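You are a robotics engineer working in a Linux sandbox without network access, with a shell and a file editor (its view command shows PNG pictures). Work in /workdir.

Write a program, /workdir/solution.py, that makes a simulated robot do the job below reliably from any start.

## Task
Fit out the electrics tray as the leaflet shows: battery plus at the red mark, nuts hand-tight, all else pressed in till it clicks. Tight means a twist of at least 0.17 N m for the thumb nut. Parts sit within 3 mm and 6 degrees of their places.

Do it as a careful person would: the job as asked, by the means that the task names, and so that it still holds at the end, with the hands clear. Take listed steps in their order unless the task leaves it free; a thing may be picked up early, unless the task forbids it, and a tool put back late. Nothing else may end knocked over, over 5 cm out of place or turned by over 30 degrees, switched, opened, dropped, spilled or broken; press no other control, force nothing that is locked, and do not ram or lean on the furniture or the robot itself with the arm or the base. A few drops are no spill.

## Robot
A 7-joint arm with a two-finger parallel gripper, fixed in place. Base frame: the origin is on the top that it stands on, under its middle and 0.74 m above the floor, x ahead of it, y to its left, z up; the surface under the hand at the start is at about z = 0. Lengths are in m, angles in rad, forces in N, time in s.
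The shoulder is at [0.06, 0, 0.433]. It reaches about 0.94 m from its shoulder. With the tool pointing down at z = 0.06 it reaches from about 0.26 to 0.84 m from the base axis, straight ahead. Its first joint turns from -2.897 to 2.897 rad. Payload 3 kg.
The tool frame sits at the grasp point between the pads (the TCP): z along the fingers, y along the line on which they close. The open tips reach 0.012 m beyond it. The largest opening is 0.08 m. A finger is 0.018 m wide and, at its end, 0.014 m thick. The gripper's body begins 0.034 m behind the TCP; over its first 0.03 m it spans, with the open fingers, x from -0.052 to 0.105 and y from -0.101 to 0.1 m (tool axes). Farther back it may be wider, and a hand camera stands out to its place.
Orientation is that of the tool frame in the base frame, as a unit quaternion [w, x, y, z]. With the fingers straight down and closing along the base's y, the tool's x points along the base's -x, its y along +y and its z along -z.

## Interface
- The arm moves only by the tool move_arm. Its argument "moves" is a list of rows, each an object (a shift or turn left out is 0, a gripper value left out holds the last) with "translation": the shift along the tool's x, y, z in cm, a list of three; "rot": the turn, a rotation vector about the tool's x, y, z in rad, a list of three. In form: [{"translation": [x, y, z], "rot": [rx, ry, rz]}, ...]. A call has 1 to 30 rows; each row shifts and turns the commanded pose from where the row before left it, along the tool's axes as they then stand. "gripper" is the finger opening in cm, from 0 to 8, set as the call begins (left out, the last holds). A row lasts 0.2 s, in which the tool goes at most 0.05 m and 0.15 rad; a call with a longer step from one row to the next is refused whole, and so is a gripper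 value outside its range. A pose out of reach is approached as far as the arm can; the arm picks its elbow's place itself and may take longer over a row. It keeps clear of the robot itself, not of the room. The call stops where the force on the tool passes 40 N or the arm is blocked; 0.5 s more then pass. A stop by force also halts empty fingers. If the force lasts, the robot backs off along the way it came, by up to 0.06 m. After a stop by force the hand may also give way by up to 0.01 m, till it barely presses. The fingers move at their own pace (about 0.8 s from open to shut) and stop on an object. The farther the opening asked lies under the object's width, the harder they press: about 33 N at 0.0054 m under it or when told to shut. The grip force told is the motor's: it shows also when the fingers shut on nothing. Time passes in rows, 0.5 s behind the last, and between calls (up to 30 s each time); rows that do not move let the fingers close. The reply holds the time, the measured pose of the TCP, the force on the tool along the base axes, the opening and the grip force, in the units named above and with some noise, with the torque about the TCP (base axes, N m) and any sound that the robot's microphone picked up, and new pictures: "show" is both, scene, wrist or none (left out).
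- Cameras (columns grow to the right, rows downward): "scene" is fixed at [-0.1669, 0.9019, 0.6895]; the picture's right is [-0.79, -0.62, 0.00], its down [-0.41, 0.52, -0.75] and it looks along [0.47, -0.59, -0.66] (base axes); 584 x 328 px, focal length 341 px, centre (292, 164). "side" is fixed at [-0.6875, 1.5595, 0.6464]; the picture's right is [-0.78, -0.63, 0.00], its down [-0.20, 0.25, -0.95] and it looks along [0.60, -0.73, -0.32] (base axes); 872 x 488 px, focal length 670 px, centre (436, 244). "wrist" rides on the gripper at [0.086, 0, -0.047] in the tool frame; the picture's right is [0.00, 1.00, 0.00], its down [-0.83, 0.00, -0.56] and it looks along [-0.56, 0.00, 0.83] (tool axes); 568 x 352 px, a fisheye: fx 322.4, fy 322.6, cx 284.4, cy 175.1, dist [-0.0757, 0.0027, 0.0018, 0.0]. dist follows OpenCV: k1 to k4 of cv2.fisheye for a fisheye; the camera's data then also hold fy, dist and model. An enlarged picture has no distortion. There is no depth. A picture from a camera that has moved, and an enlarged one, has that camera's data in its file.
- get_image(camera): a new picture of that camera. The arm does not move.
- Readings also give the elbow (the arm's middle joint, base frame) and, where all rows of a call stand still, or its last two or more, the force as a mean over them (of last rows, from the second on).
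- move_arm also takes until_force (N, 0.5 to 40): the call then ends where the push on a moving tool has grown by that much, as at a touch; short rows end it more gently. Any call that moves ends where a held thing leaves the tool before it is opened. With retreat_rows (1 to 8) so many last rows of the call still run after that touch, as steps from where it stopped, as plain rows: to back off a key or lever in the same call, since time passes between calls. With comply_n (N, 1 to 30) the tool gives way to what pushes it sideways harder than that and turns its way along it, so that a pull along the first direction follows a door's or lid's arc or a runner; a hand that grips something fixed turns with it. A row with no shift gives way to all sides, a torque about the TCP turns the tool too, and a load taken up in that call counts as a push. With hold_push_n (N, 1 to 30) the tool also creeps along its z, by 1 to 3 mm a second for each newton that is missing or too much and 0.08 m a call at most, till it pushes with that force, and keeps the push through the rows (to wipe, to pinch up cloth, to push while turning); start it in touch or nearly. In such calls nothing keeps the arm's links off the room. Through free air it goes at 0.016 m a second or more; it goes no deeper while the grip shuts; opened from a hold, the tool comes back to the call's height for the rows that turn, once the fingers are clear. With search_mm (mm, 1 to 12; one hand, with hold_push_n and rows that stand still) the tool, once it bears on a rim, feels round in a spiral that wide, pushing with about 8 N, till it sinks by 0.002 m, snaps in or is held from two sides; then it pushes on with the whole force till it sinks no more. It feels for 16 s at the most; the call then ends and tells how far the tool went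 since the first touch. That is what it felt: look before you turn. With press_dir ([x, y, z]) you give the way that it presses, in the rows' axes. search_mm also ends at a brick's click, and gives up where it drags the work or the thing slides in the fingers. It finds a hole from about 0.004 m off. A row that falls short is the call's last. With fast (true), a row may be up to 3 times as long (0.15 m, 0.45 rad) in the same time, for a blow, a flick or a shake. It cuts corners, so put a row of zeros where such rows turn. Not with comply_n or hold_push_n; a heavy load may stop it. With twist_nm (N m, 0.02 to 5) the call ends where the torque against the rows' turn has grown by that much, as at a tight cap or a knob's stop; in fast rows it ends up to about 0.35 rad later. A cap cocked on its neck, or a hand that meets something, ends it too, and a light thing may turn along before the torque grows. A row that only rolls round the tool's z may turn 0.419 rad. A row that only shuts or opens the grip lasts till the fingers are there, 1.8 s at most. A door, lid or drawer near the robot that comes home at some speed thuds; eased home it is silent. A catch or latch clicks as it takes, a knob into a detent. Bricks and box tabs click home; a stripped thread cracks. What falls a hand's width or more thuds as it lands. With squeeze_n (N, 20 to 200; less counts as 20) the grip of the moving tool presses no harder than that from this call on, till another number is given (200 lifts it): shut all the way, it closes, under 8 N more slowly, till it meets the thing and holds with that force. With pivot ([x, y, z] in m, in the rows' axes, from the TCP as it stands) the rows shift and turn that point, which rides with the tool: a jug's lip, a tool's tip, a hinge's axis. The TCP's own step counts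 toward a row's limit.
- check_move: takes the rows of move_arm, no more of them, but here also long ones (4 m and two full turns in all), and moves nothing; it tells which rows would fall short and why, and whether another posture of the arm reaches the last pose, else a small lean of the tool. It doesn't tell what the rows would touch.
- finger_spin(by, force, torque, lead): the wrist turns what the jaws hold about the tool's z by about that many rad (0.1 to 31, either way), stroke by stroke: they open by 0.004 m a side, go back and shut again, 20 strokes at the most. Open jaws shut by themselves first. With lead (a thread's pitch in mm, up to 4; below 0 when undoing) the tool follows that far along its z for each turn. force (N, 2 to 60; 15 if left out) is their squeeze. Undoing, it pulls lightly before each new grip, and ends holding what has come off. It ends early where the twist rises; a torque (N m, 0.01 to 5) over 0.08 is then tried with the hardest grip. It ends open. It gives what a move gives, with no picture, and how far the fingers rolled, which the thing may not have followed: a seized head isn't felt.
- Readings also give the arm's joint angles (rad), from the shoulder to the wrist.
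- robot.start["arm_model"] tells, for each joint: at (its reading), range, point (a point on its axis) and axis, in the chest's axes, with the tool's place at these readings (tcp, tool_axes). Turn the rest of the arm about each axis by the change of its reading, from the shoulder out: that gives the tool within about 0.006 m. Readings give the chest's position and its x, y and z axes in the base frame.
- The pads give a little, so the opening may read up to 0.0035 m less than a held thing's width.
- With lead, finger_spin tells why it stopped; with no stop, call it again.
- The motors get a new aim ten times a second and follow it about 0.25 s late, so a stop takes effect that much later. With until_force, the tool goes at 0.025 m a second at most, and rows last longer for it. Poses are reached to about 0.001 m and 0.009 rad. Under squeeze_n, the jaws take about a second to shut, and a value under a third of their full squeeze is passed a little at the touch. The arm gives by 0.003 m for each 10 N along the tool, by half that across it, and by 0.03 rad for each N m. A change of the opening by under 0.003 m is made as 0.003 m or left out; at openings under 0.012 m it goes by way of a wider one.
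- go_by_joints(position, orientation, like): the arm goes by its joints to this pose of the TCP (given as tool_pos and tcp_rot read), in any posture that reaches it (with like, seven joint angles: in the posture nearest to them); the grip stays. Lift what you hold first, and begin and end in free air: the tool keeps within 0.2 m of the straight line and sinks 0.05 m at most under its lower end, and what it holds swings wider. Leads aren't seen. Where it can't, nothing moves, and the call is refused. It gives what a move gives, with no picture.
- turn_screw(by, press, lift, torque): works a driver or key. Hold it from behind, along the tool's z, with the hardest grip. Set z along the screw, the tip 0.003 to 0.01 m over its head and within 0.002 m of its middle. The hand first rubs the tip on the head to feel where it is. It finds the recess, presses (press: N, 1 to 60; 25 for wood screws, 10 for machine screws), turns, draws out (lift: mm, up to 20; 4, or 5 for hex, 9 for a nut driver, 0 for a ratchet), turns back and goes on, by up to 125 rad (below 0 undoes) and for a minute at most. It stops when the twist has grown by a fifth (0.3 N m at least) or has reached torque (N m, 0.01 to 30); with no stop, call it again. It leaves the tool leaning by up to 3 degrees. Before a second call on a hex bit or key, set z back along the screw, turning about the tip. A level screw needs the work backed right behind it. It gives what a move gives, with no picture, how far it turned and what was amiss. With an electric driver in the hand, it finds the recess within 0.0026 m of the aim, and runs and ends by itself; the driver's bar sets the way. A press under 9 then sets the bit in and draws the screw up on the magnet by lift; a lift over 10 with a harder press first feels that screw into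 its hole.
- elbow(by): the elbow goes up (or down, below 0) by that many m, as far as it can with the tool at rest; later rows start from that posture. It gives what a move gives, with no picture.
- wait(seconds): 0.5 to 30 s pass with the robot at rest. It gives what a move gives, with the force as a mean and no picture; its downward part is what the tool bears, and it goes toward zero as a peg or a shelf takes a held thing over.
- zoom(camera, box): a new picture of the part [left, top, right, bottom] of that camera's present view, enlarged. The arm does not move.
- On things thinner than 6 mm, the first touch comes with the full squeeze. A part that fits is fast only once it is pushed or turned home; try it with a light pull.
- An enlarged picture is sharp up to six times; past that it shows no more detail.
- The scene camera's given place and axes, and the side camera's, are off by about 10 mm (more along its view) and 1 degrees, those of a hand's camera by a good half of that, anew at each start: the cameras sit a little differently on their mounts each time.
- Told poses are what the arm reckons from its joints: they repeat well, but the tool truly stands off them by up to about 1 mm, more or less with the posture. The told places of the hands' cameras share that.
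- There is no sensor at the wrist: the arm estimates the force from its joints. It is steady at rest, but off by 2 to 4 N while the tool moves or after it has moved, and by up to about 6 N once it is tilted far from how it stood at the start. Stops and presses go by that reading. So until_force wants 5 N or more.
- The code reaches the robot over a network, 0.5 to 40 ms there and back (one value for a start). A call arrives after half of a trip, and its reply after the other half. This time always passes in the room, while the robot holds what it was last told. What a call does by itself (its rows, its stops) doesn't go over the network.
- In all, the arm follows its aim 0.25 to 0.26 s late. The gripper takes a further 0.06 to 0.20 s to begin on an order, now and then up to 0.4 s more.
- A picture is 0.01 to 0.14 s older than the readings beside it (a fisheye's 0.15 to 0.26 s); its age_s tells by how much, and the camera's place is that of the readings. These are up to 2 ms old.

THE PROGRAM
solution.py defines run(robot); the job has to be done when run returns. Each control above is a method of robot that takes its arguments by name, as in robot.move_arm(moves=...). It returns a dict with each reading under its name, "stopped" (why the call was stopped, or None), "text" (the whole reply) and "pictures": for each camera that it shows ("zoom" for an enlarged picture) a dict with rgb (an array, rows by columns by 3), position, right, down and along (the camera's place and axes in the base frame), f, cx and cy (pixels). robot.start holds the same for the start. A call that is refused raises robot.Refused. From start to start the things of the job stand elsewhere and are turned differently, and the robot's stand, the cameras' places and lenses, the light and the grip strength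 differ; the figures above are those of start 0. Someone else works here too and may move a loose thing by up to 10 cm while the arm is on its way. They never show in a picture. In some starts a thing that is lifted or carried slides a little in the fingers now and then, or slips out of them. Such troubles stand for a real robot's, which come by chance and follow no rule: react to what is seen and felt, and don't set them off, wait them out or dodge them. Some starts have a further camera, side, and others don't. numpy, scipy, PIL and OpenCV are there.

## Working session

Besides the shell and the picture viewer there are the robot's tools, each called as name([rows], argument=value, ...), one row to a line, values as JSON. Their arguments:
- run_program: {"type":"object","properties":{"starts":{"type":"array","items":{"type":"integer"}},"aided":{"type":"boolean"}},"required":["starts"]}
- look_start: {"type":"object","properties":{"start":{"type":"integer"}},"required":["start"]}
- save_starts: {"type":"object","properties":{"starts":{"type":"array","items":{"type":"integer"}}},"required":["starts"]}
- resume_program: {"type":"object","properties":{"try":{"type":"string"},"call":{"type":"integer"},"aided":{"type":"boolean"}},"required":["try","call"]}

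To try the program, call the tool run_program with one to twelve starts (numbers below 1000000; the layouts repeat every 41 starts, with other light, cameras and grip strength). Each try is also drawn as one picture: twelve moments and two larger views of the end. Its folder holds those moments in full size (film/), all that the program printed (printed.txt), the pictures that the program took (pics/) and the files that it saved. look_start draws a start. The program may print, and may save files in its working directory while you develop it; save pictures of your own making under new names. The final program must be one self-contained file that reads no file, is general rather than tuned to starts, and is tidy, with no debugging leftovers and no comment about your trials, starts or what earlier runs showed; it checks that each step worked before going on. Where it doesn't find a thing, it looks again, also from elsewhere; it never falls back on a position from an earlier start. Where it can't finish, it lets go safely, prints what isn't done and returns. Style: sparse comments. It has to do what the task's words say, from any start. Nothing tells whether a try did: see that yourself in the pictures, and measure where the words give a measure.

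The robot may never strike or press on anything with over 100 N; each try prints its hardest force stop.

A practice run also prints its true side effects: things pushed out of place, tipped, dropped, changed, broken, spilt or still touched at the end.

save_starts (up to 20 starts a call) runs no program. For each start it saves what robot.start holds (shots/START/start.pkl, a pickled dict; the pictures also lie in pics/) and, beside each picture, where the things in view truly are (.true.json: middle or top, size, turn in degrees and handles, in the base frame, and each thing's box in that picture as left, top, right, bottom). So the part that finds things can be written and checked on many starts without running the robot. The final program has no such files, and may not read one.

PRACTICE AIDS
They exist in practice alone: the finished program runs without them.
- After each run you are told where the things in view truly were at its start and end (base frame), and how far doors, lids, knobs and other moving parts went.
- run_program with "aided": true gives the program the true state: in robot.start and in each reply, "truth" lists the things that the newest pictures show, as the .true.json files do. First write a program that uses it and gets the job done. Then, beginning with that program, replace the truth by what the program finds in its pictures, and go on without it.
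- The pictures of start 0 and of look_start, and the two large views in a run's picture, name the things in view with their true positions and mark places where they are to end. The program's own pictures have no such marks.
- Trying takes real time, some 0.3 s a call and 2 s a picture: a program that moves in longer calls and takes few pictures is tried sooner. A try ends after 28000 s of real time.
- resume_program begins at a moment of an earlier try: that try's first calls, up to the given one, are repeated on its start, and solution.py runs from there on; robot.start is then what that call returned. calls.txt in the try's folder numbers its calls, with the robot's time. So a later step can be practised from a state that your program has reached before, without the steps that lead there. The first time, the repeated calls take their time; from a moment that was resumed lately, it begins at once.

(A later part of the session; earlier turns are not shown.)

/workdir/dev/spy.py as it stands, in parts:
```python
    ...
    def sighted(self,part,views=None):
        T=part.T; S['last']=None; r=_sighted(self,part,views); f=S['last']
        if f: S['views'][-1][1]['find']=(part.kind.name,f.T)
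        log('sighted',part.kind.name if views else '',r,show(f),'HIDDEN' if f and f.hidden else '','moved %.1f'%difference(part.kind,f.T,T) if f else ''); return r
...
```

run_program(starts=[43,49,57,80,81,86,104,118,79,67], aided=true)

```text
start 43: the program ran to its end; ended at 4029 s after 2254 calls; force stops 1, the hardest at 40 N; side effects: none; picture: runs/044_start43/film.png
truly, at the start (base frame, m): scooter battery middle [0.735, 0.177, 0.056], turned -135.0 degrees; hold-down bar middle [0.686, 0.226, 0.022], turned -135.0 degrees; five amp fuse middle [0.357, -0.296, 0.003], turned 141.0 degrees; ten amp fuse middle [0.337, -0.101, 0.012], turned -81.0 degrees; fifteen amp fuse middle [0.281, -0.196, 0.012], turned 135.0 degrees; ten amp fuse middle [0.361, -0.162, 0.012], turned 146.0 degrees; twenty amp fuse middle [0.353, -0.075, 0.012], turned -64.0 degrees; thirty amp fuse middle [0.259, -0.165, 0.012], turned 19.0 degrees; thumb nut middle [0.683, 0.325, 0.017], turned 124.0 degrees; thumb nut middle [0.559, 0.233, 0.017], turned 95.0 degrees; terminal cap middle [0.578, 0.373, 0.008], turned 0.0 degrees; terminal cap middle [0.663, 0.258, 0.017], turned -117.0 degrees; square relay middle [0.619, -0.061, 0.012], turned 126.0 degrees; square relay middle [0.325, -0.149, 0.028], turned -135.0 degrees; ignition unit middle [0.407, -0.159, 0.036], turned -135.0 degrees; finned regulator middle [0.339, -0.226, 0.028], turned -135.0 degrees
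truly, at the end (base frame, m): scooter battery middle [0.735, 0.177, 0.056], turned -135.0 degrees; hold-down bar middle [0.485, 0.45, 0.006], turned 135.0 degrees; ten amp fuse middle [0.499, 0.163, 0.034], turned 45.0 degrees; fifteen amp fuse middle [0.281, -0.196, 0.012], turned 151.0 degrees; twenty amp fuse middle [0.275, -0.193, 0.02], turned 153.0 degrees; thirty amp fuse middle [0.259, -0.165, 0.012], turned 20.0 degrees; thumb nut middle [0.683, 0.325, 0.017], turned 124.0 degrees; thumb nut middle [0.411, 0.347, 0.008], turned 155.0 degrees; terminal cap middle [0.578, 0.373, 0.008], turned 0.0 degrees; terminal cap middle [0.663, 0.258, 0.017], turned -117.0 degrees; square relay middle [0.619, -0.061, 0.012], turned 126.0 degrees; square relay middle [0.344, 0.308, 0.019], turned 112.0 degrees; ignition unit middle [0.286, -0.372, 0.027], turned 112.0 degrees; finned regulator middle [0.385, 0.208, 0.019], turned -45.0 degrees; round flasher middle [0.469, 0.264, 0.021], turned 52.0 degrees; fuse cover middle [0.239, -0.062, 0.021], turned -135.0 degrees
SEGMENT 3
Setback: the arm was stopped on its way
Setback: the 5 A fuse slipped from the fingers
Setback: the fingers missed the 5 A fuse
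Setback: the fingers met something beside the 20 A fuse
Setback: there is no way to take hold of the 30 A fuse
robot 4029 s, real 4208 s, cpu 1142 s, calls 2245

start 49: the program ran to its end; ended at 1835 s after 1226 calls; force stops 3, the hardest at 40 N; side effects: none; picture: runs/044_start49/film.png
truly, at the start (base frame, m): scooter battery middle [0.395, 0.545, 0.056], turned -90.0 degrees; hold-down bar middle [0.306, 0.613, 0.015], turned -116.0 degrees; five amp fuse middle [0.31, -0.064, 0.012], turned -165.0 degrees; ten amp fuse middle [0.275, 0.1, 0.018], turned -90.0 degrees; fifteen amp fuse middle [0.333, -0.037, 0.012], turned 71.0 degrees; ten amp fuse middle [0.275, 0.038, 0.018], turned -90.0 degrees; twenty amp fuse middle [0.394, -0.124, 0.003], turned 16.0 degrees; thirty amp fuse middle [0.31, -0.013, 0.012], turned -99.0 degrees; thumb nut middle [0.226, 0.628, 0.017], turned 86.0 degrees; thumb nut middle [0.306, 0.472, 0.017], turned 48.0 degrees; terminal cap middle [0.028, 0.601, 0.008], turned -173.0 degrees; terminal cap middle [0.215, 0.446, 0.017], turned 89.0 degrees; square relay middle [0.4, 0.09, 0.028], turned 90.0 degrees; square relay middle [0.335, 0.025, 0.028], turned -90.0 degrees; ignition unit middle [0.48, 0.231, 0.012], turned 80.0 degrees; finned regulator middle [0.4, 0.014, 0.028], turned -13.0 degrees
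truly, at the end (base frame, m): scooter battery middle [0.394, 0.546, 0.056], turned -90.0 degrees; hold-down bar middle [0.306, 0.615, 0.015], turned -116.0 degrees; five amp fuse middle [0.235, 0.39, 0.034], turned -89.0 degrees; ten amp fuse middle [0.235, 0.33, 0.034], turned 90.0 degrees; fifteen amp fuse middle [0.235, 0.35, 0.035], turned -91.0 degrees; ten amp fuse middle [0.235, 0.37, 0.034], turned 90.0 degrees; twenty amp fuse middle [0.235, 0.31, 0.034], turned 90.0 degrees; thirty amp fuse middle [0.334, 0.372, 0.028], turned -58.0 degrees; thumb nut middle [0.226, 0.63, 0.017], turned 86.0 degrees; thumb nut middle [0.305, 0.474, 0.017], turned 48.0 degrees; terminal cap middle [0.028, 0.601, 0.008], turned -173.0 degrees; terminal cap middle [0.213, 0.448, 0.017], turned 89.0 degrees; square relay middle [0.396, 0.091, 0.028], turned 90.0 degrees; square relay middle [0.465, -0.16, 0.019], turned -113.0 degrees; ignition unit middle [0.48, 0.231, 0.012], turned 80.0 degrees; finned regulator middle [0.106, 0.48, 0.019], turned -180.0 degrees
SEGMENT 3
Setback: the arm was stopped on its way
Setback: the fingers missed the 30 A fuse
Setback: the fingers met something beside the 30 A fuse
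Setback: there is no way to take hold of the 30 A fuse
Stopped: a step could not be finished
Not fitted: 30 A fuse, fuse cover, relay, relay, flasher, regulator, ignition unit, battery, bar, thumb nut, thumb nut, red cap, black cap
robot 1835 s, real 2134 s, cpu 301 s, calls 1214

start 57: the program ran to its end; ended at 4394 s after 2665 calls; force stops 4, the hardest at 40 N; side effects: el fuse on the floor; picture: runs/044_start57/film.png
truly, at the start (base frame, m): scooter battery middle [0.395, 0.445, 0.056], turned -90.0 degrees; hold-down bar middle [0.325, 0.445, 0.022], turned -90.0 degrees; five amp fuse middle [0.275, -0.093, 0.018], turned -90.0 degrees; ten amp fuse middle [0.297, -0.051, 0.012], turned 136.0 degrees; fifteen amp fuse middle [0.327, -0.108, 0.012], turned 40.0 degrees; ten amp fuse middle [0.28, -0.211, 0.003], turned -76.0 degrees; twenty amp fuse middle [0.275, -0.031, 0.018], turned -90.0 degrees; thirty amp fuse middle [0.337, -0.078, 0.012], turned -103.0 degrees; thumb nut middle [0.239, 0.488, 0.017], turned 90.0 degrees; thumb nut middle [0.27, 0.405, 0.017], turned -90.0 degrees; terminal cap middle [0.202, 0.521, 0.017], turned 11.0 degrees; terminal cap middle [0.393, 0.555, 0.008], turned -2.0 degrees; square relay middle [0.441, -0.026, 0.03], turned -180.0 degrees; square relay middle [0.402, -0.186, 0.019], turned -43.0 degrees; ignition unit middle [0.483, 0.023, 0.012], turned -18.0 degrees; finned regulator middle [0.4, -0.12, 0.028], turned -90.0 degrees
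truly, at the end (base frame, m): scooter battery middle [0.396, 0.449, 0.056], turned -89.0 degrees; hold-down bar middle [0.045, 0.497, 0.006], turned -180.0 degrees; five amp fuse middle [0.451, 1.007, -0.737], turned -36.0 degrees; ten amp fuse middle [0.264, 0.257, 0.028], turned -22.0 degrees; fifteen amp fuse middle [0.337, -0.106, 0.012], turned 41.0 degrees; ten amp fuse middle [0.242, 0.229, 0.034], turned 90.0 degrees; twenty amp fuse middle [0.241, 0.289, 0.034], turned -89.0 degrees; thirty amp fuse middle [0.242, 0.189, 0.035], turned -89.0 degrees; thumb nut middle [0.24, 0.489, 0.017], turned 91.0 degrees; thumb nut middle [0.144, 0.417, 0.008], turned 112.0 degrees; terminal cap middle [0.202, 0.522, 0.017], turned 12.0 degrees; terminal cap middle [0.393, 0.555, 0.008], turned -2.0 degrees; square relay middle [0.45, -0.021, 0.03], turned -179.0 degrees; square relay middle [0.409, -0.188, 0.018], turned -60.0 degrees; ignition unit middle [0.487, 0.024, 0.012], turned -17.0 degrees; finned regulator middle [0.411, -0.116, 0.028], turned -89.0 degrees
SEGMENT 3
solution.py:711: RuntimeWarning: divide by zero encountered in divide
  k = np.float32(self.f) / (z + dz)
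Setback: the 20 A fuse slipped from the fingers
Setback: the 5 A fuse slipped from the fingers
Setback: the 10 A fuse slipped from the fingers
Setback: the arm was stopped on its way
Setback: the fingers missed the 20 A fuse
robot 4394 s, real 4215 s, cpu 867 s, calls 2638

start 80: the program ran to its end; ended at 2848 s after 1978 calls; force stops 1, the hardest at 40 N; side effects: none; picture: runs/044_start80/film.png
truly, at the start (base frame, m): scooter battery middle [0.395, 0.545, 0.056], turned -90.0 degrees; hold-down bar middle [0.325, 0.545, 0.022], turned -90.0 degrees; five amp fuse middle [0.303, -0.082, 0.012], turned -90.0 degrees; ten amp fuse middle [0.214, 0.112, 0.012], turned -123.0 degrees; fifteen amp fuse middle [0.338, -0.041, 0.012], turned 8.0 degrees; ten amp fuse middle [0.296, 0.021, 0.012], turned 135.0 degrees; twenty amp fuse middle [0.38, 0.043, 0.012], turned 109.0 degrees; thirty amp fuse middle [0.275, -0.024, 0.018], turned -90.0 degrees; thumb nut middle [0.267, 0.578, 0.017], turned 55.0 degrees; thumb nut middle [0.253, 0.517, 0.017], turned 0.0 degrees; terminal cap middle [0.181, 0.604, 0.017], turned 156.0 degrees; terminal cap middle [0.464, 0.509, 0.008], turned -108.0 degrees; square relay middle [0.335, 0.09, 0.028], turned -90.0 degrees; square relay middle [0.335, 0.025, 0.028], turned -90.0 degrees; ignition unit middle [0.422, 0.098, 0.036], turned -60.0 degrees; finned regulator middle [0.4, -0.02, 0.028], turned -90.0 degrees
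truly, at the end (base frame, m): scooter battery middle [0.395, 0.546, 0.056], turned -90.0 degrees; hold-down bar middle [0.325, 0.546, 0.022], turned -90.0 degrees; five amp fuse middle [0.237, 0.389, 0.035], turned 90.0 degrees; ten amp fuse middle [0.237, 0.369, 0.034], turned 90.0 degrees; fifteen amp fuse middle [0.338, -0.041, 0.012], turned 8.0 degrees; ten amp fuse middle [0.237, 0.329, 0.034], turned 90.0 degrees; twenty amp fuse middle [0.237, 0.38, 0.034], turned -91.0 degrees; thirty amp fuse middle [0.237, 0.289, 0.034], turned 93.0 degrees; thumb nut middle [0.267, 0.579, 0.017], turned 55.0 degrees; thumb nut middle [0.253, 0.518, 0.017], turned 0.0 degrees; terminal cap middle [0.181, 0.605, 0.017], turned 156.0 degrees; terminal cap middle [0.464, 0.509, 0.008], turned -108.0 degrees; square relay middle [0.335, 0.091, 0.028], turned -90.0 degrees; square relay middle [0.335, 0.026, 0.028], turned -90.0 degrees; ignition unit middle [0.422, 0.098, 0.036], turned -60.0 degrees; finned regulator middle [0.401, 0.004, 0.03], turned -87.0 degrees
SEGMENT 3
Setback: the 5 A fuse slipped from the fingers
Setback: the arm was stopped on its way
Setback: the 20 A fuse slipped from the fingers
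Setback: the 10 A fuse slipped from the fingers
Setback: the fingers met something beside the 5 A fuse
Stopped: a step could not be finished
Not fitted: 15 A fuse, fuse cover, relay, relay, flasher, regulator, ignition unit, battery, bar, thumb nut, thumb nut, red cap, black cap
robot 2848 s, real 3406 s, cpu 610 s, calls 1974

start 81: the program ran to its end; ended at 2476 s after 1584 calls; force stops 1, the hardest at 55 N; side effects: none; picture: runs/044_start81/film.png
truly, at the start (base frame, m): scooter battery middle [0.395, 0.445, 0.056], turned -90.0 degrees; hold-down bar middle [0.354, 0.473, 0.016], turned 88.0 degrees; five amp fuse middle [0.272, -0.015, 0.02], turned 29.0 degrees; ten amp fuse middle [0.419, -0.07, 0.012], turned 126.0 degrees; fifteen amp fuse middle [0.298, -0.181, 0.012], turned -89.0 degrees; ten amp fuse middle [0.398, -0.043, 0.02], turned -169.0 degrees; twenty amp fuse middle [0.318, -0.11, 0.012], turned -94.0 degrees; thirty amp fuse middle [0.3, -0.121, 0.012], turned 0.0 degrees; thumb nut middle [0.25, 0.488, 0.017], turned 19.0 degrees; thumb nut middle [0.229, 0.416, 0.017], turned 90.0 degrees; terminal cap middle [0.147, 0.542, 0.008], turned 78.0 degrees; terminal cap middle [0.185, 0.396, 0.017], turned -40.0 degrees; square relay middle [0.462, 0.025, 0.012], turned -177.0 degrees; square relay middle [0.335, -0.075, 0.028], turned -90.0 degrees; ignition unit middle [0.481, -0.04, 0.012], turned -101.0 degrees; finned regulator middle [0.417, -0.15, 0.028], turned -151.0 degrees
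truly, at the end (base frame, m): scooter battery middle [0.343, 0.224, 0.072], turned -90.0 degrees; hold-down bar middle [0.351, 0.225, 0.116], turned -90.0 degrees; five amp fuse middle [0.236, 0.288, 0.035], turned 91.0 degrees; ten amp fuse middle [0.236, 0.268, 0.034], turned -90.0 degrees; fifteen amp fuse middle [0.237, 0.248, 0.035], turned -92.0 degrees; ten amp fuse middle [0.237, 0.228, 0.034], turned -90.0 degrees; twenty amp fuse middle [0.236, 0.208, 0.035], turned 91.0 degrees; thirty amp fuse middle [0.237, 0.188, 0.037], turned 89.0 degrees; thumb nut middle [0.352, 0.155, 0.121], turned -146.0 degrees; thumb nut middle [0.351, 0.295, 0.121], turned -68.0 degrees; terminal cap middle [0.333, 0.264, 0.119], turned 78.0 degrees; terminal cap middle [0.333, 0.184, 0.119], turned -63.0 degrees; square relay middle [0.288, 0.28, 0.044], turned -91.0 degrees; square relay middle [0.288, 0.215, 0.044], turned 90.0 degrees; ignition unit middle [0.343, 0.085, 0.052], turned 91.0 degrees; finned regulator middle [0.245, 0.085, 0.044], turned -90.0 degrees
SEGMENT 3
Setback: the arm found no way to a place
Setback: the arm was stopped on its way
Setback: the fingers met something beside the 20 A fuse
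Setback: the 20 A fuse slipped from the fingers
Setback: the fingers met something beside the bar
The tray is fitted out.
robot 2476 s, real 2755 s, cpu 261 s, calls 1468

start 86: the program ran to its end; ended at 2881 s after 1727 calls; force stops 0; side effects: none; picture: runs/044_start86/film.png
truly, at the start (base frame, m): scooter battery middle [0.345, 0.645, 0.056], turned -90.0 degrees; hold-down bar middle [0.275, 0.645, 0.022], turned -90.0 degrees; five amp fuse middle [0.249, 0.087, 0.012], turned 108.0 degrees; ten amp fuse middle [0.252, 0.156, 0.012], turned -165.0 degrees; fifteen amp fuse middle [0.342, 0.123, 0.012], turned -34.0 degrees; ten amp fuse middle [0.251, 0.208, 0.012], turned -144.0 degrees; twenty amp fuse middle [0.161, 0.217, 0.012], turned 102.0 degrees; thirty amp fuse middle [0.239, 0.02, 0.012], turned -105.0 degrees; thumb nut middle [0.186, 0.701, 0.017], turned -30.0 degrees; thumb nut middle [0.229, 0.566, 0.017], turned 19.0 degrees; terminal cap middle [0.227, 0.654, 0.017], turned -166.0 degrees; terminal cap middle [0.168, 0.629, 0.017], turned 160.0 degrees; square relay middle [0.43, 0.301, 0.012], turned 130.0 degrees; square relay middle [0.285, 0.125, 0.028], turned -90.0 degrees; ignition unit middle [0.428, 0.365, 0.012], turned 85.0 degrees; finned regulator middle [0.35, 0.08, 0.028], turned -90.0 degrees
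truly, at the end (base frame, m): scooter battery middle [0.292, 0.425, 0.072], turned -90.0 degrees; hold-down bar middle [0.302, 0.425, 0.116], turned -90.0 degrees; five amp fuse middle [0.187, 0.488, 0.034], turned 90.0 degrees; ten amp fuse middle [0.187, 0.468, 0.034], turned 90.0 degrees; fifteen amp fuse middle [0.187, 0.448, 0.034], turned 89.0 degrees; ten amp fuse middle [0.187, 0.428, 0.034], turned 90.0 degrees; twenty amp fuse middle [0.187, 0.408, 0.034], turned 90.0 degrees; thirty amp fuse middle [0.187, 0.388, 0.034], turned -90.0 degrees; thumb nut middle [0.301, 0.355, 0.121], turned -34.0 degrees; thumb nut middle [0.302, 0.495, 0.121], turned -87.0 degrees; terminal cap middle [0.283, 0.465, 0.119], turned -119.0 degrees; terminal cap middle [0.282, 0.385, 0.119], turned -176.0 degrees; square relay middle [0.239, 0.415, 0.044], turned 90.0 degrees; square relay middle [0.239, 0.48, 0.044], turned -90.0 degrees; ignition unit middle [0.292, 0.285, 0.052], turned -90.0 degrees; finned regulator middle [0.194, 0.285, 0.044], turned 90.0 degrees
SEGMENT 3
Setback: the fingers met something beside the 10 A fuse
Setback: the fingers missed the 5 A fuse
Setback: there is no way to take hold of the 5 A fuse
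Setback: the fingers met something beside the 5 A fuse
The tray is fitted out.
robot 2881 s, real 3087 s, cpu 216 s, calls 1726

start 104: the program ran to its end; ended at 1805 s after 1265 calls; force stops 0; side effects: none; picture: runs/044_start104/film.png
truly, at the start (base frame, m): scooter battery middle [0.735, 0.177, 0.056], turned -135.0 degrees; hold-down bar middle [0.685, 0.206, 0.022], turned -137.0 degrees; five amp fuse middle [0.277, -0.143, 0.012], turned 2.0 degrees; ten amp fuse middle [0.337, -0.025, 0.012], turned 134.0 degrees; fifteen amp fuse middle [0.302, -0.168, 0.012], turned 43.0 degrees; ten amp fuse middle [0.251, -0.221, 0.012], turned -147.0 degrees; twenty amp fuse middle [0.294, -0.271, 0.007], turned -136.0 degrees; thirty amp fuse middle [0.283, -0.245, 0.012], turned -98.0 degrees; thumb nut middle [0.656, 0.297, 0.017], turned 83.0 degrees; thumb nut middle [0.56, 0.246, 0.017], turned 133.0 degrees; terminal cap middle [0.757, 0.367, 0.008], turned 6.0 degrees; terminal cap middle [0.815, 0.273, 0.008], turned -110.0 degrees; square relay middle [0.507, -0.152, 0.012], turned 92.0 degrees; square relay middle [0.403, -0.187, 0.028], turned 177.0 degrees; ignition unit middle [0.584, -0.087, 0.012], turned 87.0 degrees; finned regulator middle [0.339, -0.226, 0.028], turned -135.0 degrees
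truly, at the end (base frame, m): scooter battery middle [0.736, 0.177, 0.056], turned -135.0 degrees; hold-down bar middle [0.685, 0.206, 0.022], turned -137.0 degrees; five amp fuse middle [0.513, 0.177, 0.034], turned 45.0 degrees; ten amp fuse middle [0.471, 0.135, 0.034], turned -134.0 degrees; fifteen amp fuse middle [0.468, 0.098, 0.028], turned 106.0 degrees; ten amp fuse middle [0.499, 0.163, 0.034], turned -135.0 degrees; twenty amp fuse middle [0.506, -0.281, 0.003], turned 50.0 degrees; thirty amp fuse middle [0.442, 0.107, 0.034], turned 44.0 degrees; thumb nut middle [0.657, 0.297, 0.017], turned 83.0 degrees; thumb nut middle [0.56, 0.246, 0.017], turned 133.0 degrees; terminal cap middle [0.757, 0.367, 0.008], turned 6.0 degrees; terminal cap middle [0.815, 0.273, 0.008], turned -110.0 degrees; square relay middle [0.507, -0.152, 0.012], turned 92.0 degrees; square relay middle [0.403, -0.187, 0.028], turned 177.0 degrees; ignition unit middle [0.584, -0.087, 0.012], turned 87.0 degrees; finned regulator middle [0.34, -0.226, 0.028], turned -135.0 degrees
SEGMENT 3
Setback: the 30 A fuse slipped from the fingers
Setback: the arm was stopped on its way
Setback: the fingers missed the 20 A fuse
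Setback: there is no way to take hold of the 20 A fuse
Setback: the fingers met something beside the 15 A fuse
Stopped: a step could not be finished
Not fitted: 20 A fuse, 15 A fuse, fuse cover, relay, relay, flasher, regulator, ignition unit, battery, bar, thumb nut, thumb nut, red cap, black cap
robot 1804 s, real 2128 s, cpu 325 s, calls 1264

start 118: the program ran to its end; ended at 1911 s after 1220 calls; force stops 0; side effects: none; picture: runs/044_start118/film.png
truly, at the start (base frame, m): scooter battery middle [0.645, -0.395, 0.056], turned 180.0 degrees; hold-down bar middle [0.707, -0.335, 0.02], turned 8.0 degrees; five amp fuse middle [0.101, -0.305, 0.012], turned -98.0 degrees; ten amp fuse middle [0.042, -0.397, 0.012], turned 174.0 degrees; fifteen amp fuse middle [0.017, -0.318, 0.007], turned 180.0 degrees; ten amp fuse middle [0.121, -0.422, 0.012], turned 8.0 degrees; twenty amp fuse middle [0.131, -0.387, 0.012], turned 142.0 degrees; thirty amp fuse middle [0.159, -0.334, 0.012], turned -178.0 degrees; thumb nut middle [0.671, -0.262, 0.017], turned 30.0 degrees; thumb nut middle [0.59, -0.288, 0.017], turned -125.0 degrees; terminal cap middle [0.697, -0.192, 0.017], turned -10.0 degrees; terminal cap middle [0.605, -0.215, 0.017], turned 180.0 degrees; square relay middle [0.19, -0.335, 0.028], turned -180.0 degrees; square relay middle [0.125, -0.335, 0.028], turned -180.0 degrees; ignition unit middle [0.235, -0.475, 0.012], turned 98.0 degrees; finned regulator middle [0.08, -0.4, 0.028], turned -180.0 degrees
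truly, at the end (base frame, m): scooter battery middle [0.425, -0.344, 0.072], turned 180.0 degrees; hold-down bar middle [0.426, -0.352, 0.116], turned 0.0 degrees; five amp fuse middle [0.488, -0.237, 0.034], turned 0.0 degrees; ten amp fuse middle [0.428, -0.237, 0.034], turned 0.0 degrees; fifteen amp fuse middle [0.448, -0.237, 0.034], turned 0.0 degrees; ten amp fuse middle [0.468, -0.237, 0.034], turned 0.0 degrees; twenty amp fuse middle [0.408, -0.237, 0.034], turned 0.0 degrees; thirty amp fuse middle [0.388, -0.237, 0.034], turned -180.0 degrees; thumb nut middle [0.355, -0.352, 0.121], turned -48.0 degrees; thumb nut middle [0.495, -0.352, 0.121], turned -14.0 degrees; terminal cap middle [0.466, -0.334, 0.119], turned 114.0 degrees; terminal cap middle [0.386, -0.334, 0.119], turned 103.0 degrees; square relay middle [0.48, -0.289, 0.044], turned -180.0 degrees; square relay middle [0.415, -0.289, 0.044], turned 0.0 degrees; ignition unit middle [0.285, -0.343, 0.052], turned -180.0 degrees; finned regulator middle [0.285, -0.245, 0.044], turned 0.0 degrees
SEGMENT 3
Setback: the fingers missed the 10 A fuse
The tray is fitted out.
robot 1911 s, real 2257 s, cpu 117 s, calls 1219

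start 79: the program ran to its end; ended at 1359 s after 932 calls; force stops 0; side effects: none; picture: runs/044_start79/film.png
truly, at the start (base frame, m): scooter battery middle [0.395, 0.445, 0.056], turned -90.0 degrees; hold-down bar middle [0.325, 0.445, 0.022], turned -90.0 degrees; five amp fuse middle [0.296, -0.048, 0.012], turned -62.0 degrees; ten amp fuse middle [0.373, -0.179, 0.012], turned -90.0 degrees; fifteen amp fuse middle [0.325, -0.206, 0.003], turned -123.0 degrees; ten amp fuse middle [0.275, -0.062, 0.018], turned -90.0 degrees; twenty amp fuse middle [0.138, 0.267, 0.003], turned 119.0 degrees; thirty amp fuse middle [0.304, 0.004, 0.012], turned 166.0 degrees; thumb nut middle [0.254, 0.534, 0.017], turned 53.0 degrees; thumb nut middle [0.284, 0.424, 0.017], turned -153.0 degrees; terminal cap middle [0.205, 0.585, 0.008], turned 27.0 degrees; terminal cap middle [0.224, 0.349, 0.017], turned 172.0 degrees; square relay middle [0.408, -0.026, 0.028], turned -97.0 degrees; square relay middle [0.273, -0.191, 0.018], turned -49.0 degrees; ignition unit middle [0.475, 0.12, 0.012], turned 80.0 degrees; finned regulator middle [0.412, -0.207, 0.02], turned 165.0 degrees
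truly, at the end (base frame, m): scooter battery middle [0.395, 0.445, 0.056], turned -90.0 degrees; hold-down bar middle [0.325, 0.445, 0.022], turned -90.0 degrees; five amp fuse middle [0.296, -0.048, 0.012], turned -62.0 degrees; ten amp fuse middle [0.237, 0.268, 0.034], turned 91.0 degrees; fifteen amp fuse middle [0.237, 0.248, 0.034], turned -90.0 degrees; ten amp fuse middle [0.237, 0.228, 0.034], turned 90.0 degrees; twenty amp fuse middle [0.237, 0.208, 0.034], turned 91.0 degrees; thirty amp fuse middle [0.237, 0.188, 0.038], turned -90.0 degrees; thumb nut middle [0.254, 0.534, 0.017], turned 53.0 degrees; thumb nut middle [0.284, 0.424, 0.017], turned -153.0 degrees; terminal cap middle [0.205, 0.585, 0.008], turned 27.0 degrees; terminal cap middle [0.224, 0.349, 0.017], turned 172.0 degrees; square relay middle [0.408, -0.026, 0.028], turned -97.0 degrees; square relay middle [0.274, -0.191, 0.018], turned -50.0 degrees; ignition unit middle [0.475, 0.12, 0.012], turned 80.0 degrees; finned regulator middle [0.412, -0.207, 0.02], turned 165.0 degrees
SEGMENT 3
Setback: the arm found no way to a place
Setback: the arm was stopped on its way
Setback: the fingers met something beside the 15 A fuse
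Setback: there is no way to take hold of the 5 A fuse
Stopped: a step could not be finished
Not fitted: 5 A fuse, fuse cover, relay, relay, flasher, regulator, ignition unit, battery, bar, thumb nut, thumb nut, red cap, black cap
robot 1360 s, real 1712 s, cpu 312 s, calls 845

start 67: the program ran to its end; ended at 3385 s after 2212 calls; force stops 1, the hardest at 81 N; side effects: none; picture: runs/044_start67/film.png
truly, at the start (base frame, m): scooter battery middle [0.765, 0.249, 0.056], turned -141.0 degrees; hold-down bar middle [0.701, 0.298, 0.02], turned -150.0 degrees; five amp fuse middle [0.205, -0.191, 0.007], turned -135.0 degrees; ten amp fuse middle [0.301, -0.018, 0.018], turned -135.0 degrees; fifteen amp fuse middle [0.358, -0.275, 0.003], turned -22.0 degrees; ten amp fuse middle [0.257, -0.062, 0.018], turned -135.0 degrees; twenty amp fuse middle [0.236, -0.106, 0.012], turned 128.0 degrees; thirty amp fuse middle [0.213, -0.105, 0.018], turned -135.0 degrees; thumb nut middle [0.666, 0.401, 0.012], turned -45.0 degrees; thumb nut middle [0.583, 0.272, 0.017], turned -135.0 degrees; terminal cap middle [0.704, 0.434, 0.008], turned -157.0 degrees; terminal cap middle [0.552, 0.327, 0.017], turned 149.0 degrees; square relay middle [0.511, -0.077, 0.012], turned -49.0 degrees; square relay middle [0.29, -0.113, 0.028], turned -135.0 degrees; ignition unit middle [0.574, -0.026, 0.012], turned -47.0 degrees; finned regulator middle [0.276, -0.226, 0.028], turned -9.0 degrees
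truly, at the end (base frame, m): scooter battery middle [0.508, 0.093, 0.072], turned -135.0 degrees; hold-down bar middle [0.515, 0.088, 0.118], turned 45.0 degrees; five amp fuse middle [0.478, 0.213, 0.034], turned -136.0 degrees; ten amp fuse middle [0.435, 0.171, 0.034], turned 44.0 degrees; fifteen amp fuse middle [0.449, 0.185, 0.034], turned -137.0 degrees; ten amp fuse middle [0.463, 0.199, 0.034], turned -135.0 degrees; twenty amp fuse middle [0.421, 0.157, 0.034], turned 45.0 degrees; thirty amp fuse middle [0.407, 0.143, 0.035], turned 45.0 degrees; thumb nut middle [0.464, 0.038, 0.127], turned -14.0 degrees; thumb nut middle [0.564, 0.137, 0.121], turned 169.0 degrees; terminal cap middle [0.529, 0.129, 0.119], turned 125.0 degrees; terminal cap middle [0.473, 0.072, 0.119], turned 22.0 degrees; square relay middle [0.509, 0.171, 0.044], turned -135.0 degrees; square relay middle [0.462, 0.125, 0.044], turned 44.0 degrees; ignition unit middle [0.408, -0.005, 0.052], turned 45.0 degrees; finned regulator middle [0.339, 0.065, 0.044], turned -135.0 degrees
SEGMENT 3
solution.py:711: RuntimeWarning: divide by zero encountered in divide
  k = np.float32(self.f) / (z + dz)
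Setback: the fingers missed the 30 A fuse
Setback: the arm was stopped on its way
The tray is fitted out.
robot 3386 s, real 3881 s, cpu 162 s, calls 2197
```

```bash
cd /workdir; cat dev/lg.sh; cat > dev/f.sh <<'EOF'
#!/bin/bash
/workdir/dev/lg.sh "$@" | grep -v -E 'descend.* = -?[01]\.|sighted.* True|move \[.*UF.\]$|free_spot|^[0-9]+ (insert|park|set_down)|in_hand|inspect'
EOF
chmod +x dev/f.sh; grep -h -B3 -A2 "stopped on its way" runs/044_start*/log.txt | cut -c1-330 | head -70
```

```text
#!/bin/bash
# lg.sh run [from call] [to call]: compact log
awk -v a=${2:-0} -v b=${3:-99999} '$1+0>=a && $1+0<=b' /workdir/runs/$1/log.txt | python3 -c "
import sys,re
last=None;view=''
for l in sys.stdin:
    l=l.rstrip()
    m=re.match(r'\s*(\d+)\s+(\d+) (.*)',l)
    if not m: print(l); continue
    n,t,r=m.groups(); s=r.strip()
    if s.startswith('view'): view+='v'+s.split()[1]+' '; continue
    if s.startswith(('seek','release','= True','finish','pick ','recover')) and not (s.startswith('seek') and int(n)>70): continue
    r=re.sub(r'\s+',' ',r).replace('[ ','[').replace(' ]',']').replace('. ',' ').replace('.]',']').replace('stopped in row ','r').replace('[0 0 1] ','')
    r=re.sub(r'z\[([-\d.]+), ([-\d.]+), ([-\d.]+)\] ',lambda m:'' if float(m[3])>0.995 else 'z%s,%s,%s '%m.groups(),r)
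    r=re.sub(r'next_step <[^>]*> \[[^\]]*\] =','next',r); r=re.sub(r'locate <[^>]*> _ =','locate',r); r=re.sub(r'^ ?(insert|park|set_down) \S+ \S+ \S+/\S+',r'\1',r); r=re.sub(r'descend \[[^\]]*\]/\S+','descend',r); r=re.sub(r'drive \[[^\]]*\]/\S+ \[[^\]]*\]','drive',r); r=r.replace('Find(','(').replace('Plan(','(')
    if r==last: continue
    last=r; print(n,view+r.strip()[:190]); view=''
"
 343  452 set_down [-13.    0.    2.5]/y0,t-90 [20 A fuse -28]
 343  452  free_spot <20 A fuse None> [-13.    0.    2.5]/y0,t-90 19.00 [376.7 115.3  48.2] [20 A fuse -28] = [435.  192.    2.5]/y-67,t-90 
 344  456  . go_b [388.2 142.5  93.6] F [ 0.4  0.  -1.2] w0.0 ['stopped: the held thing left the tool']
 344  456 !set_down Trouble the arm was stopped on its way
 344  456 recover 
 344  456 hunt <20 A fuse None>
--
 368  482 = True 
 368  482 park [-99.4 -48.   29.8]/y-180,t168 [20 A fuse -98]
 369  486  . go_b [304.  152.3 128.1] F [ 0.2  2.2 -4.2] w0.0 ['heard: thud, thud', 'stopped: the held thing left the tool']
 369  486 !park Trouble the arm was stopped on its way
 369  486 recover 
 369  486 hunt <20 A fuse None>
--
 568  751 set_down [13.   0.   2.5]/y0,t90 [15 A fuse -68]
 568  751  free_spot <15 A fuse None> [13.   0.   2.5]/y0,t90 19.00 [289.6  47.5  59.2] [15 A fuse -68] = [-107.  -180.     2.5]/y0,t90 
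 571  757  . go_b [  7.7 -10.1 126.6] F [ 0.2  1.  -2.2] w0.0 ['stopped: the held thing left the tool']
 571  757 !set_down Trouble the arm was stopped on its way
 571  757 recover 
 571  757 hunt <15 A fuse None>
--
  69  102 = True 
  69  102 park [-99.4 -48.   28.2]/y-180,t168 [5 A fuse -98]
  71  111  . go_b [-107.1  -45.6  151.4] F [-0.2  0.7 -1. ] w0.0 ['heard: thud', 'stopped: the held thing left the tool']
  71  111 !park Trouble the arm was stopped on its way
  71  111 recover 
  71  111 hunt <5 A fuse None>
--
 591 1062   locate <15 A fuse [320.2  52.1  11.3]> _ = Find([320.2  52.   11.4] z[-0.03, -1.0, -0.0] 0.78 R) ERR[-0.1 -1.  -0.6] tilt 90/90 
 591 1062  ending <5 A fuse None> 5.09 [5 A fuse 309] = Plan(0.9   Lever309^0  ) 
 592 1066  . go_b [338.4  50.7  93.8] F [ 0.3  0.3 -0.9] w0.0 ['stopped: the held thing left the tool']
 592 1066 !pry Trouble the arm was stopped on its way
 592 1066 recover 
 592 1066 hunt <5 A fuse None>
--
  96  150 ending <10 A fuse None> 5.12 [10 A fuse -48] = Plan(0.1   Seat-48^0  ) 
  96  150 insert [-48. -48.  25.]/y0,t180 [10 A fuse -48]
  97  155  . go_b [229.5 103.7 138.3] F [ 0.1  0.6 -1. ] w0.0 ['heard: thud', 'stopped: the held thing left the tool']
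  97  155 !insert Trouble the arm was stopped on its way
  97  155 recover 
  97  155 hunt <10 A fuse None>
--
 508  752 set_down [13.   0.   2.5]/y0,t90 [10 A fuse -88]
 508  752  free_spot <10 A fuse None> [13.   0.   2.5]/y0,t90 19.00 [233.6  95.6  58.8] [10 A fuse -88] = [-228.   -85.    11.5]/y-22,t90 
 510  756  . go_b [ 82.5 117.1 147.8] F [0.1 2.2 0.4] w0.0 ['heard: thud', 'stopped: the held thing left the tool']
 510  756 !set_down Trouble the arm was stopped on its way
 510  756 recover 
 510  756 hunt <10 A fuse None>
--
 760 1067 = True 
 760 1067 park [336.4 -10.   13.7]/y0,t168 [5 A fuse 335]
 763 1075  . go_b [278.1  79.5 117.4] F [-0.7  0.1  1.6] w0.0 ['heard: thud', 'stopped: the held thing left the tool']
 763 1075 !park Trouble the arm was stopped on its way
 763 1075 recover 
 763 1075 hunt <5 A fuse None>
--
1091 1620 set_down [13.   0.   2.5]/y0,t90 [30 A fuse -8]
1091 1620  free_spot <30 A fuse None> [13.   0.   2.5]/y0,t90 19.00 [336.1  22.3  58.3] [30 A fuse -8] = [-235.   -68.    11.5]/y67,t90 
1093 1627  . go_b [-117.4   65.7  184.2] F [-1.3  0.1 -1.5] w0.0 ['heard: thud', 'stopped: the held thing left the tool']
1093 1627 !set_down Trouble the arm was stopped on its way
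1093 1627 recover 
1093 1627 hunt <30 A fuse None>
--
 631 1026 = True 
 631 1026 park [305.4 -10.   13. ]/y0,t168 [10 A fuse 304]
 633 1030  . go_b [348.7  29.1  71.1] F [ 0.3 -1.2  1. ] w0.0 ['stopped: the held thing left the tool']
 633 1030 !park Trouble the arm was stopped on its way
 633 1030 recover 
 633 1030 hunt <10 A fuse None>
--
```

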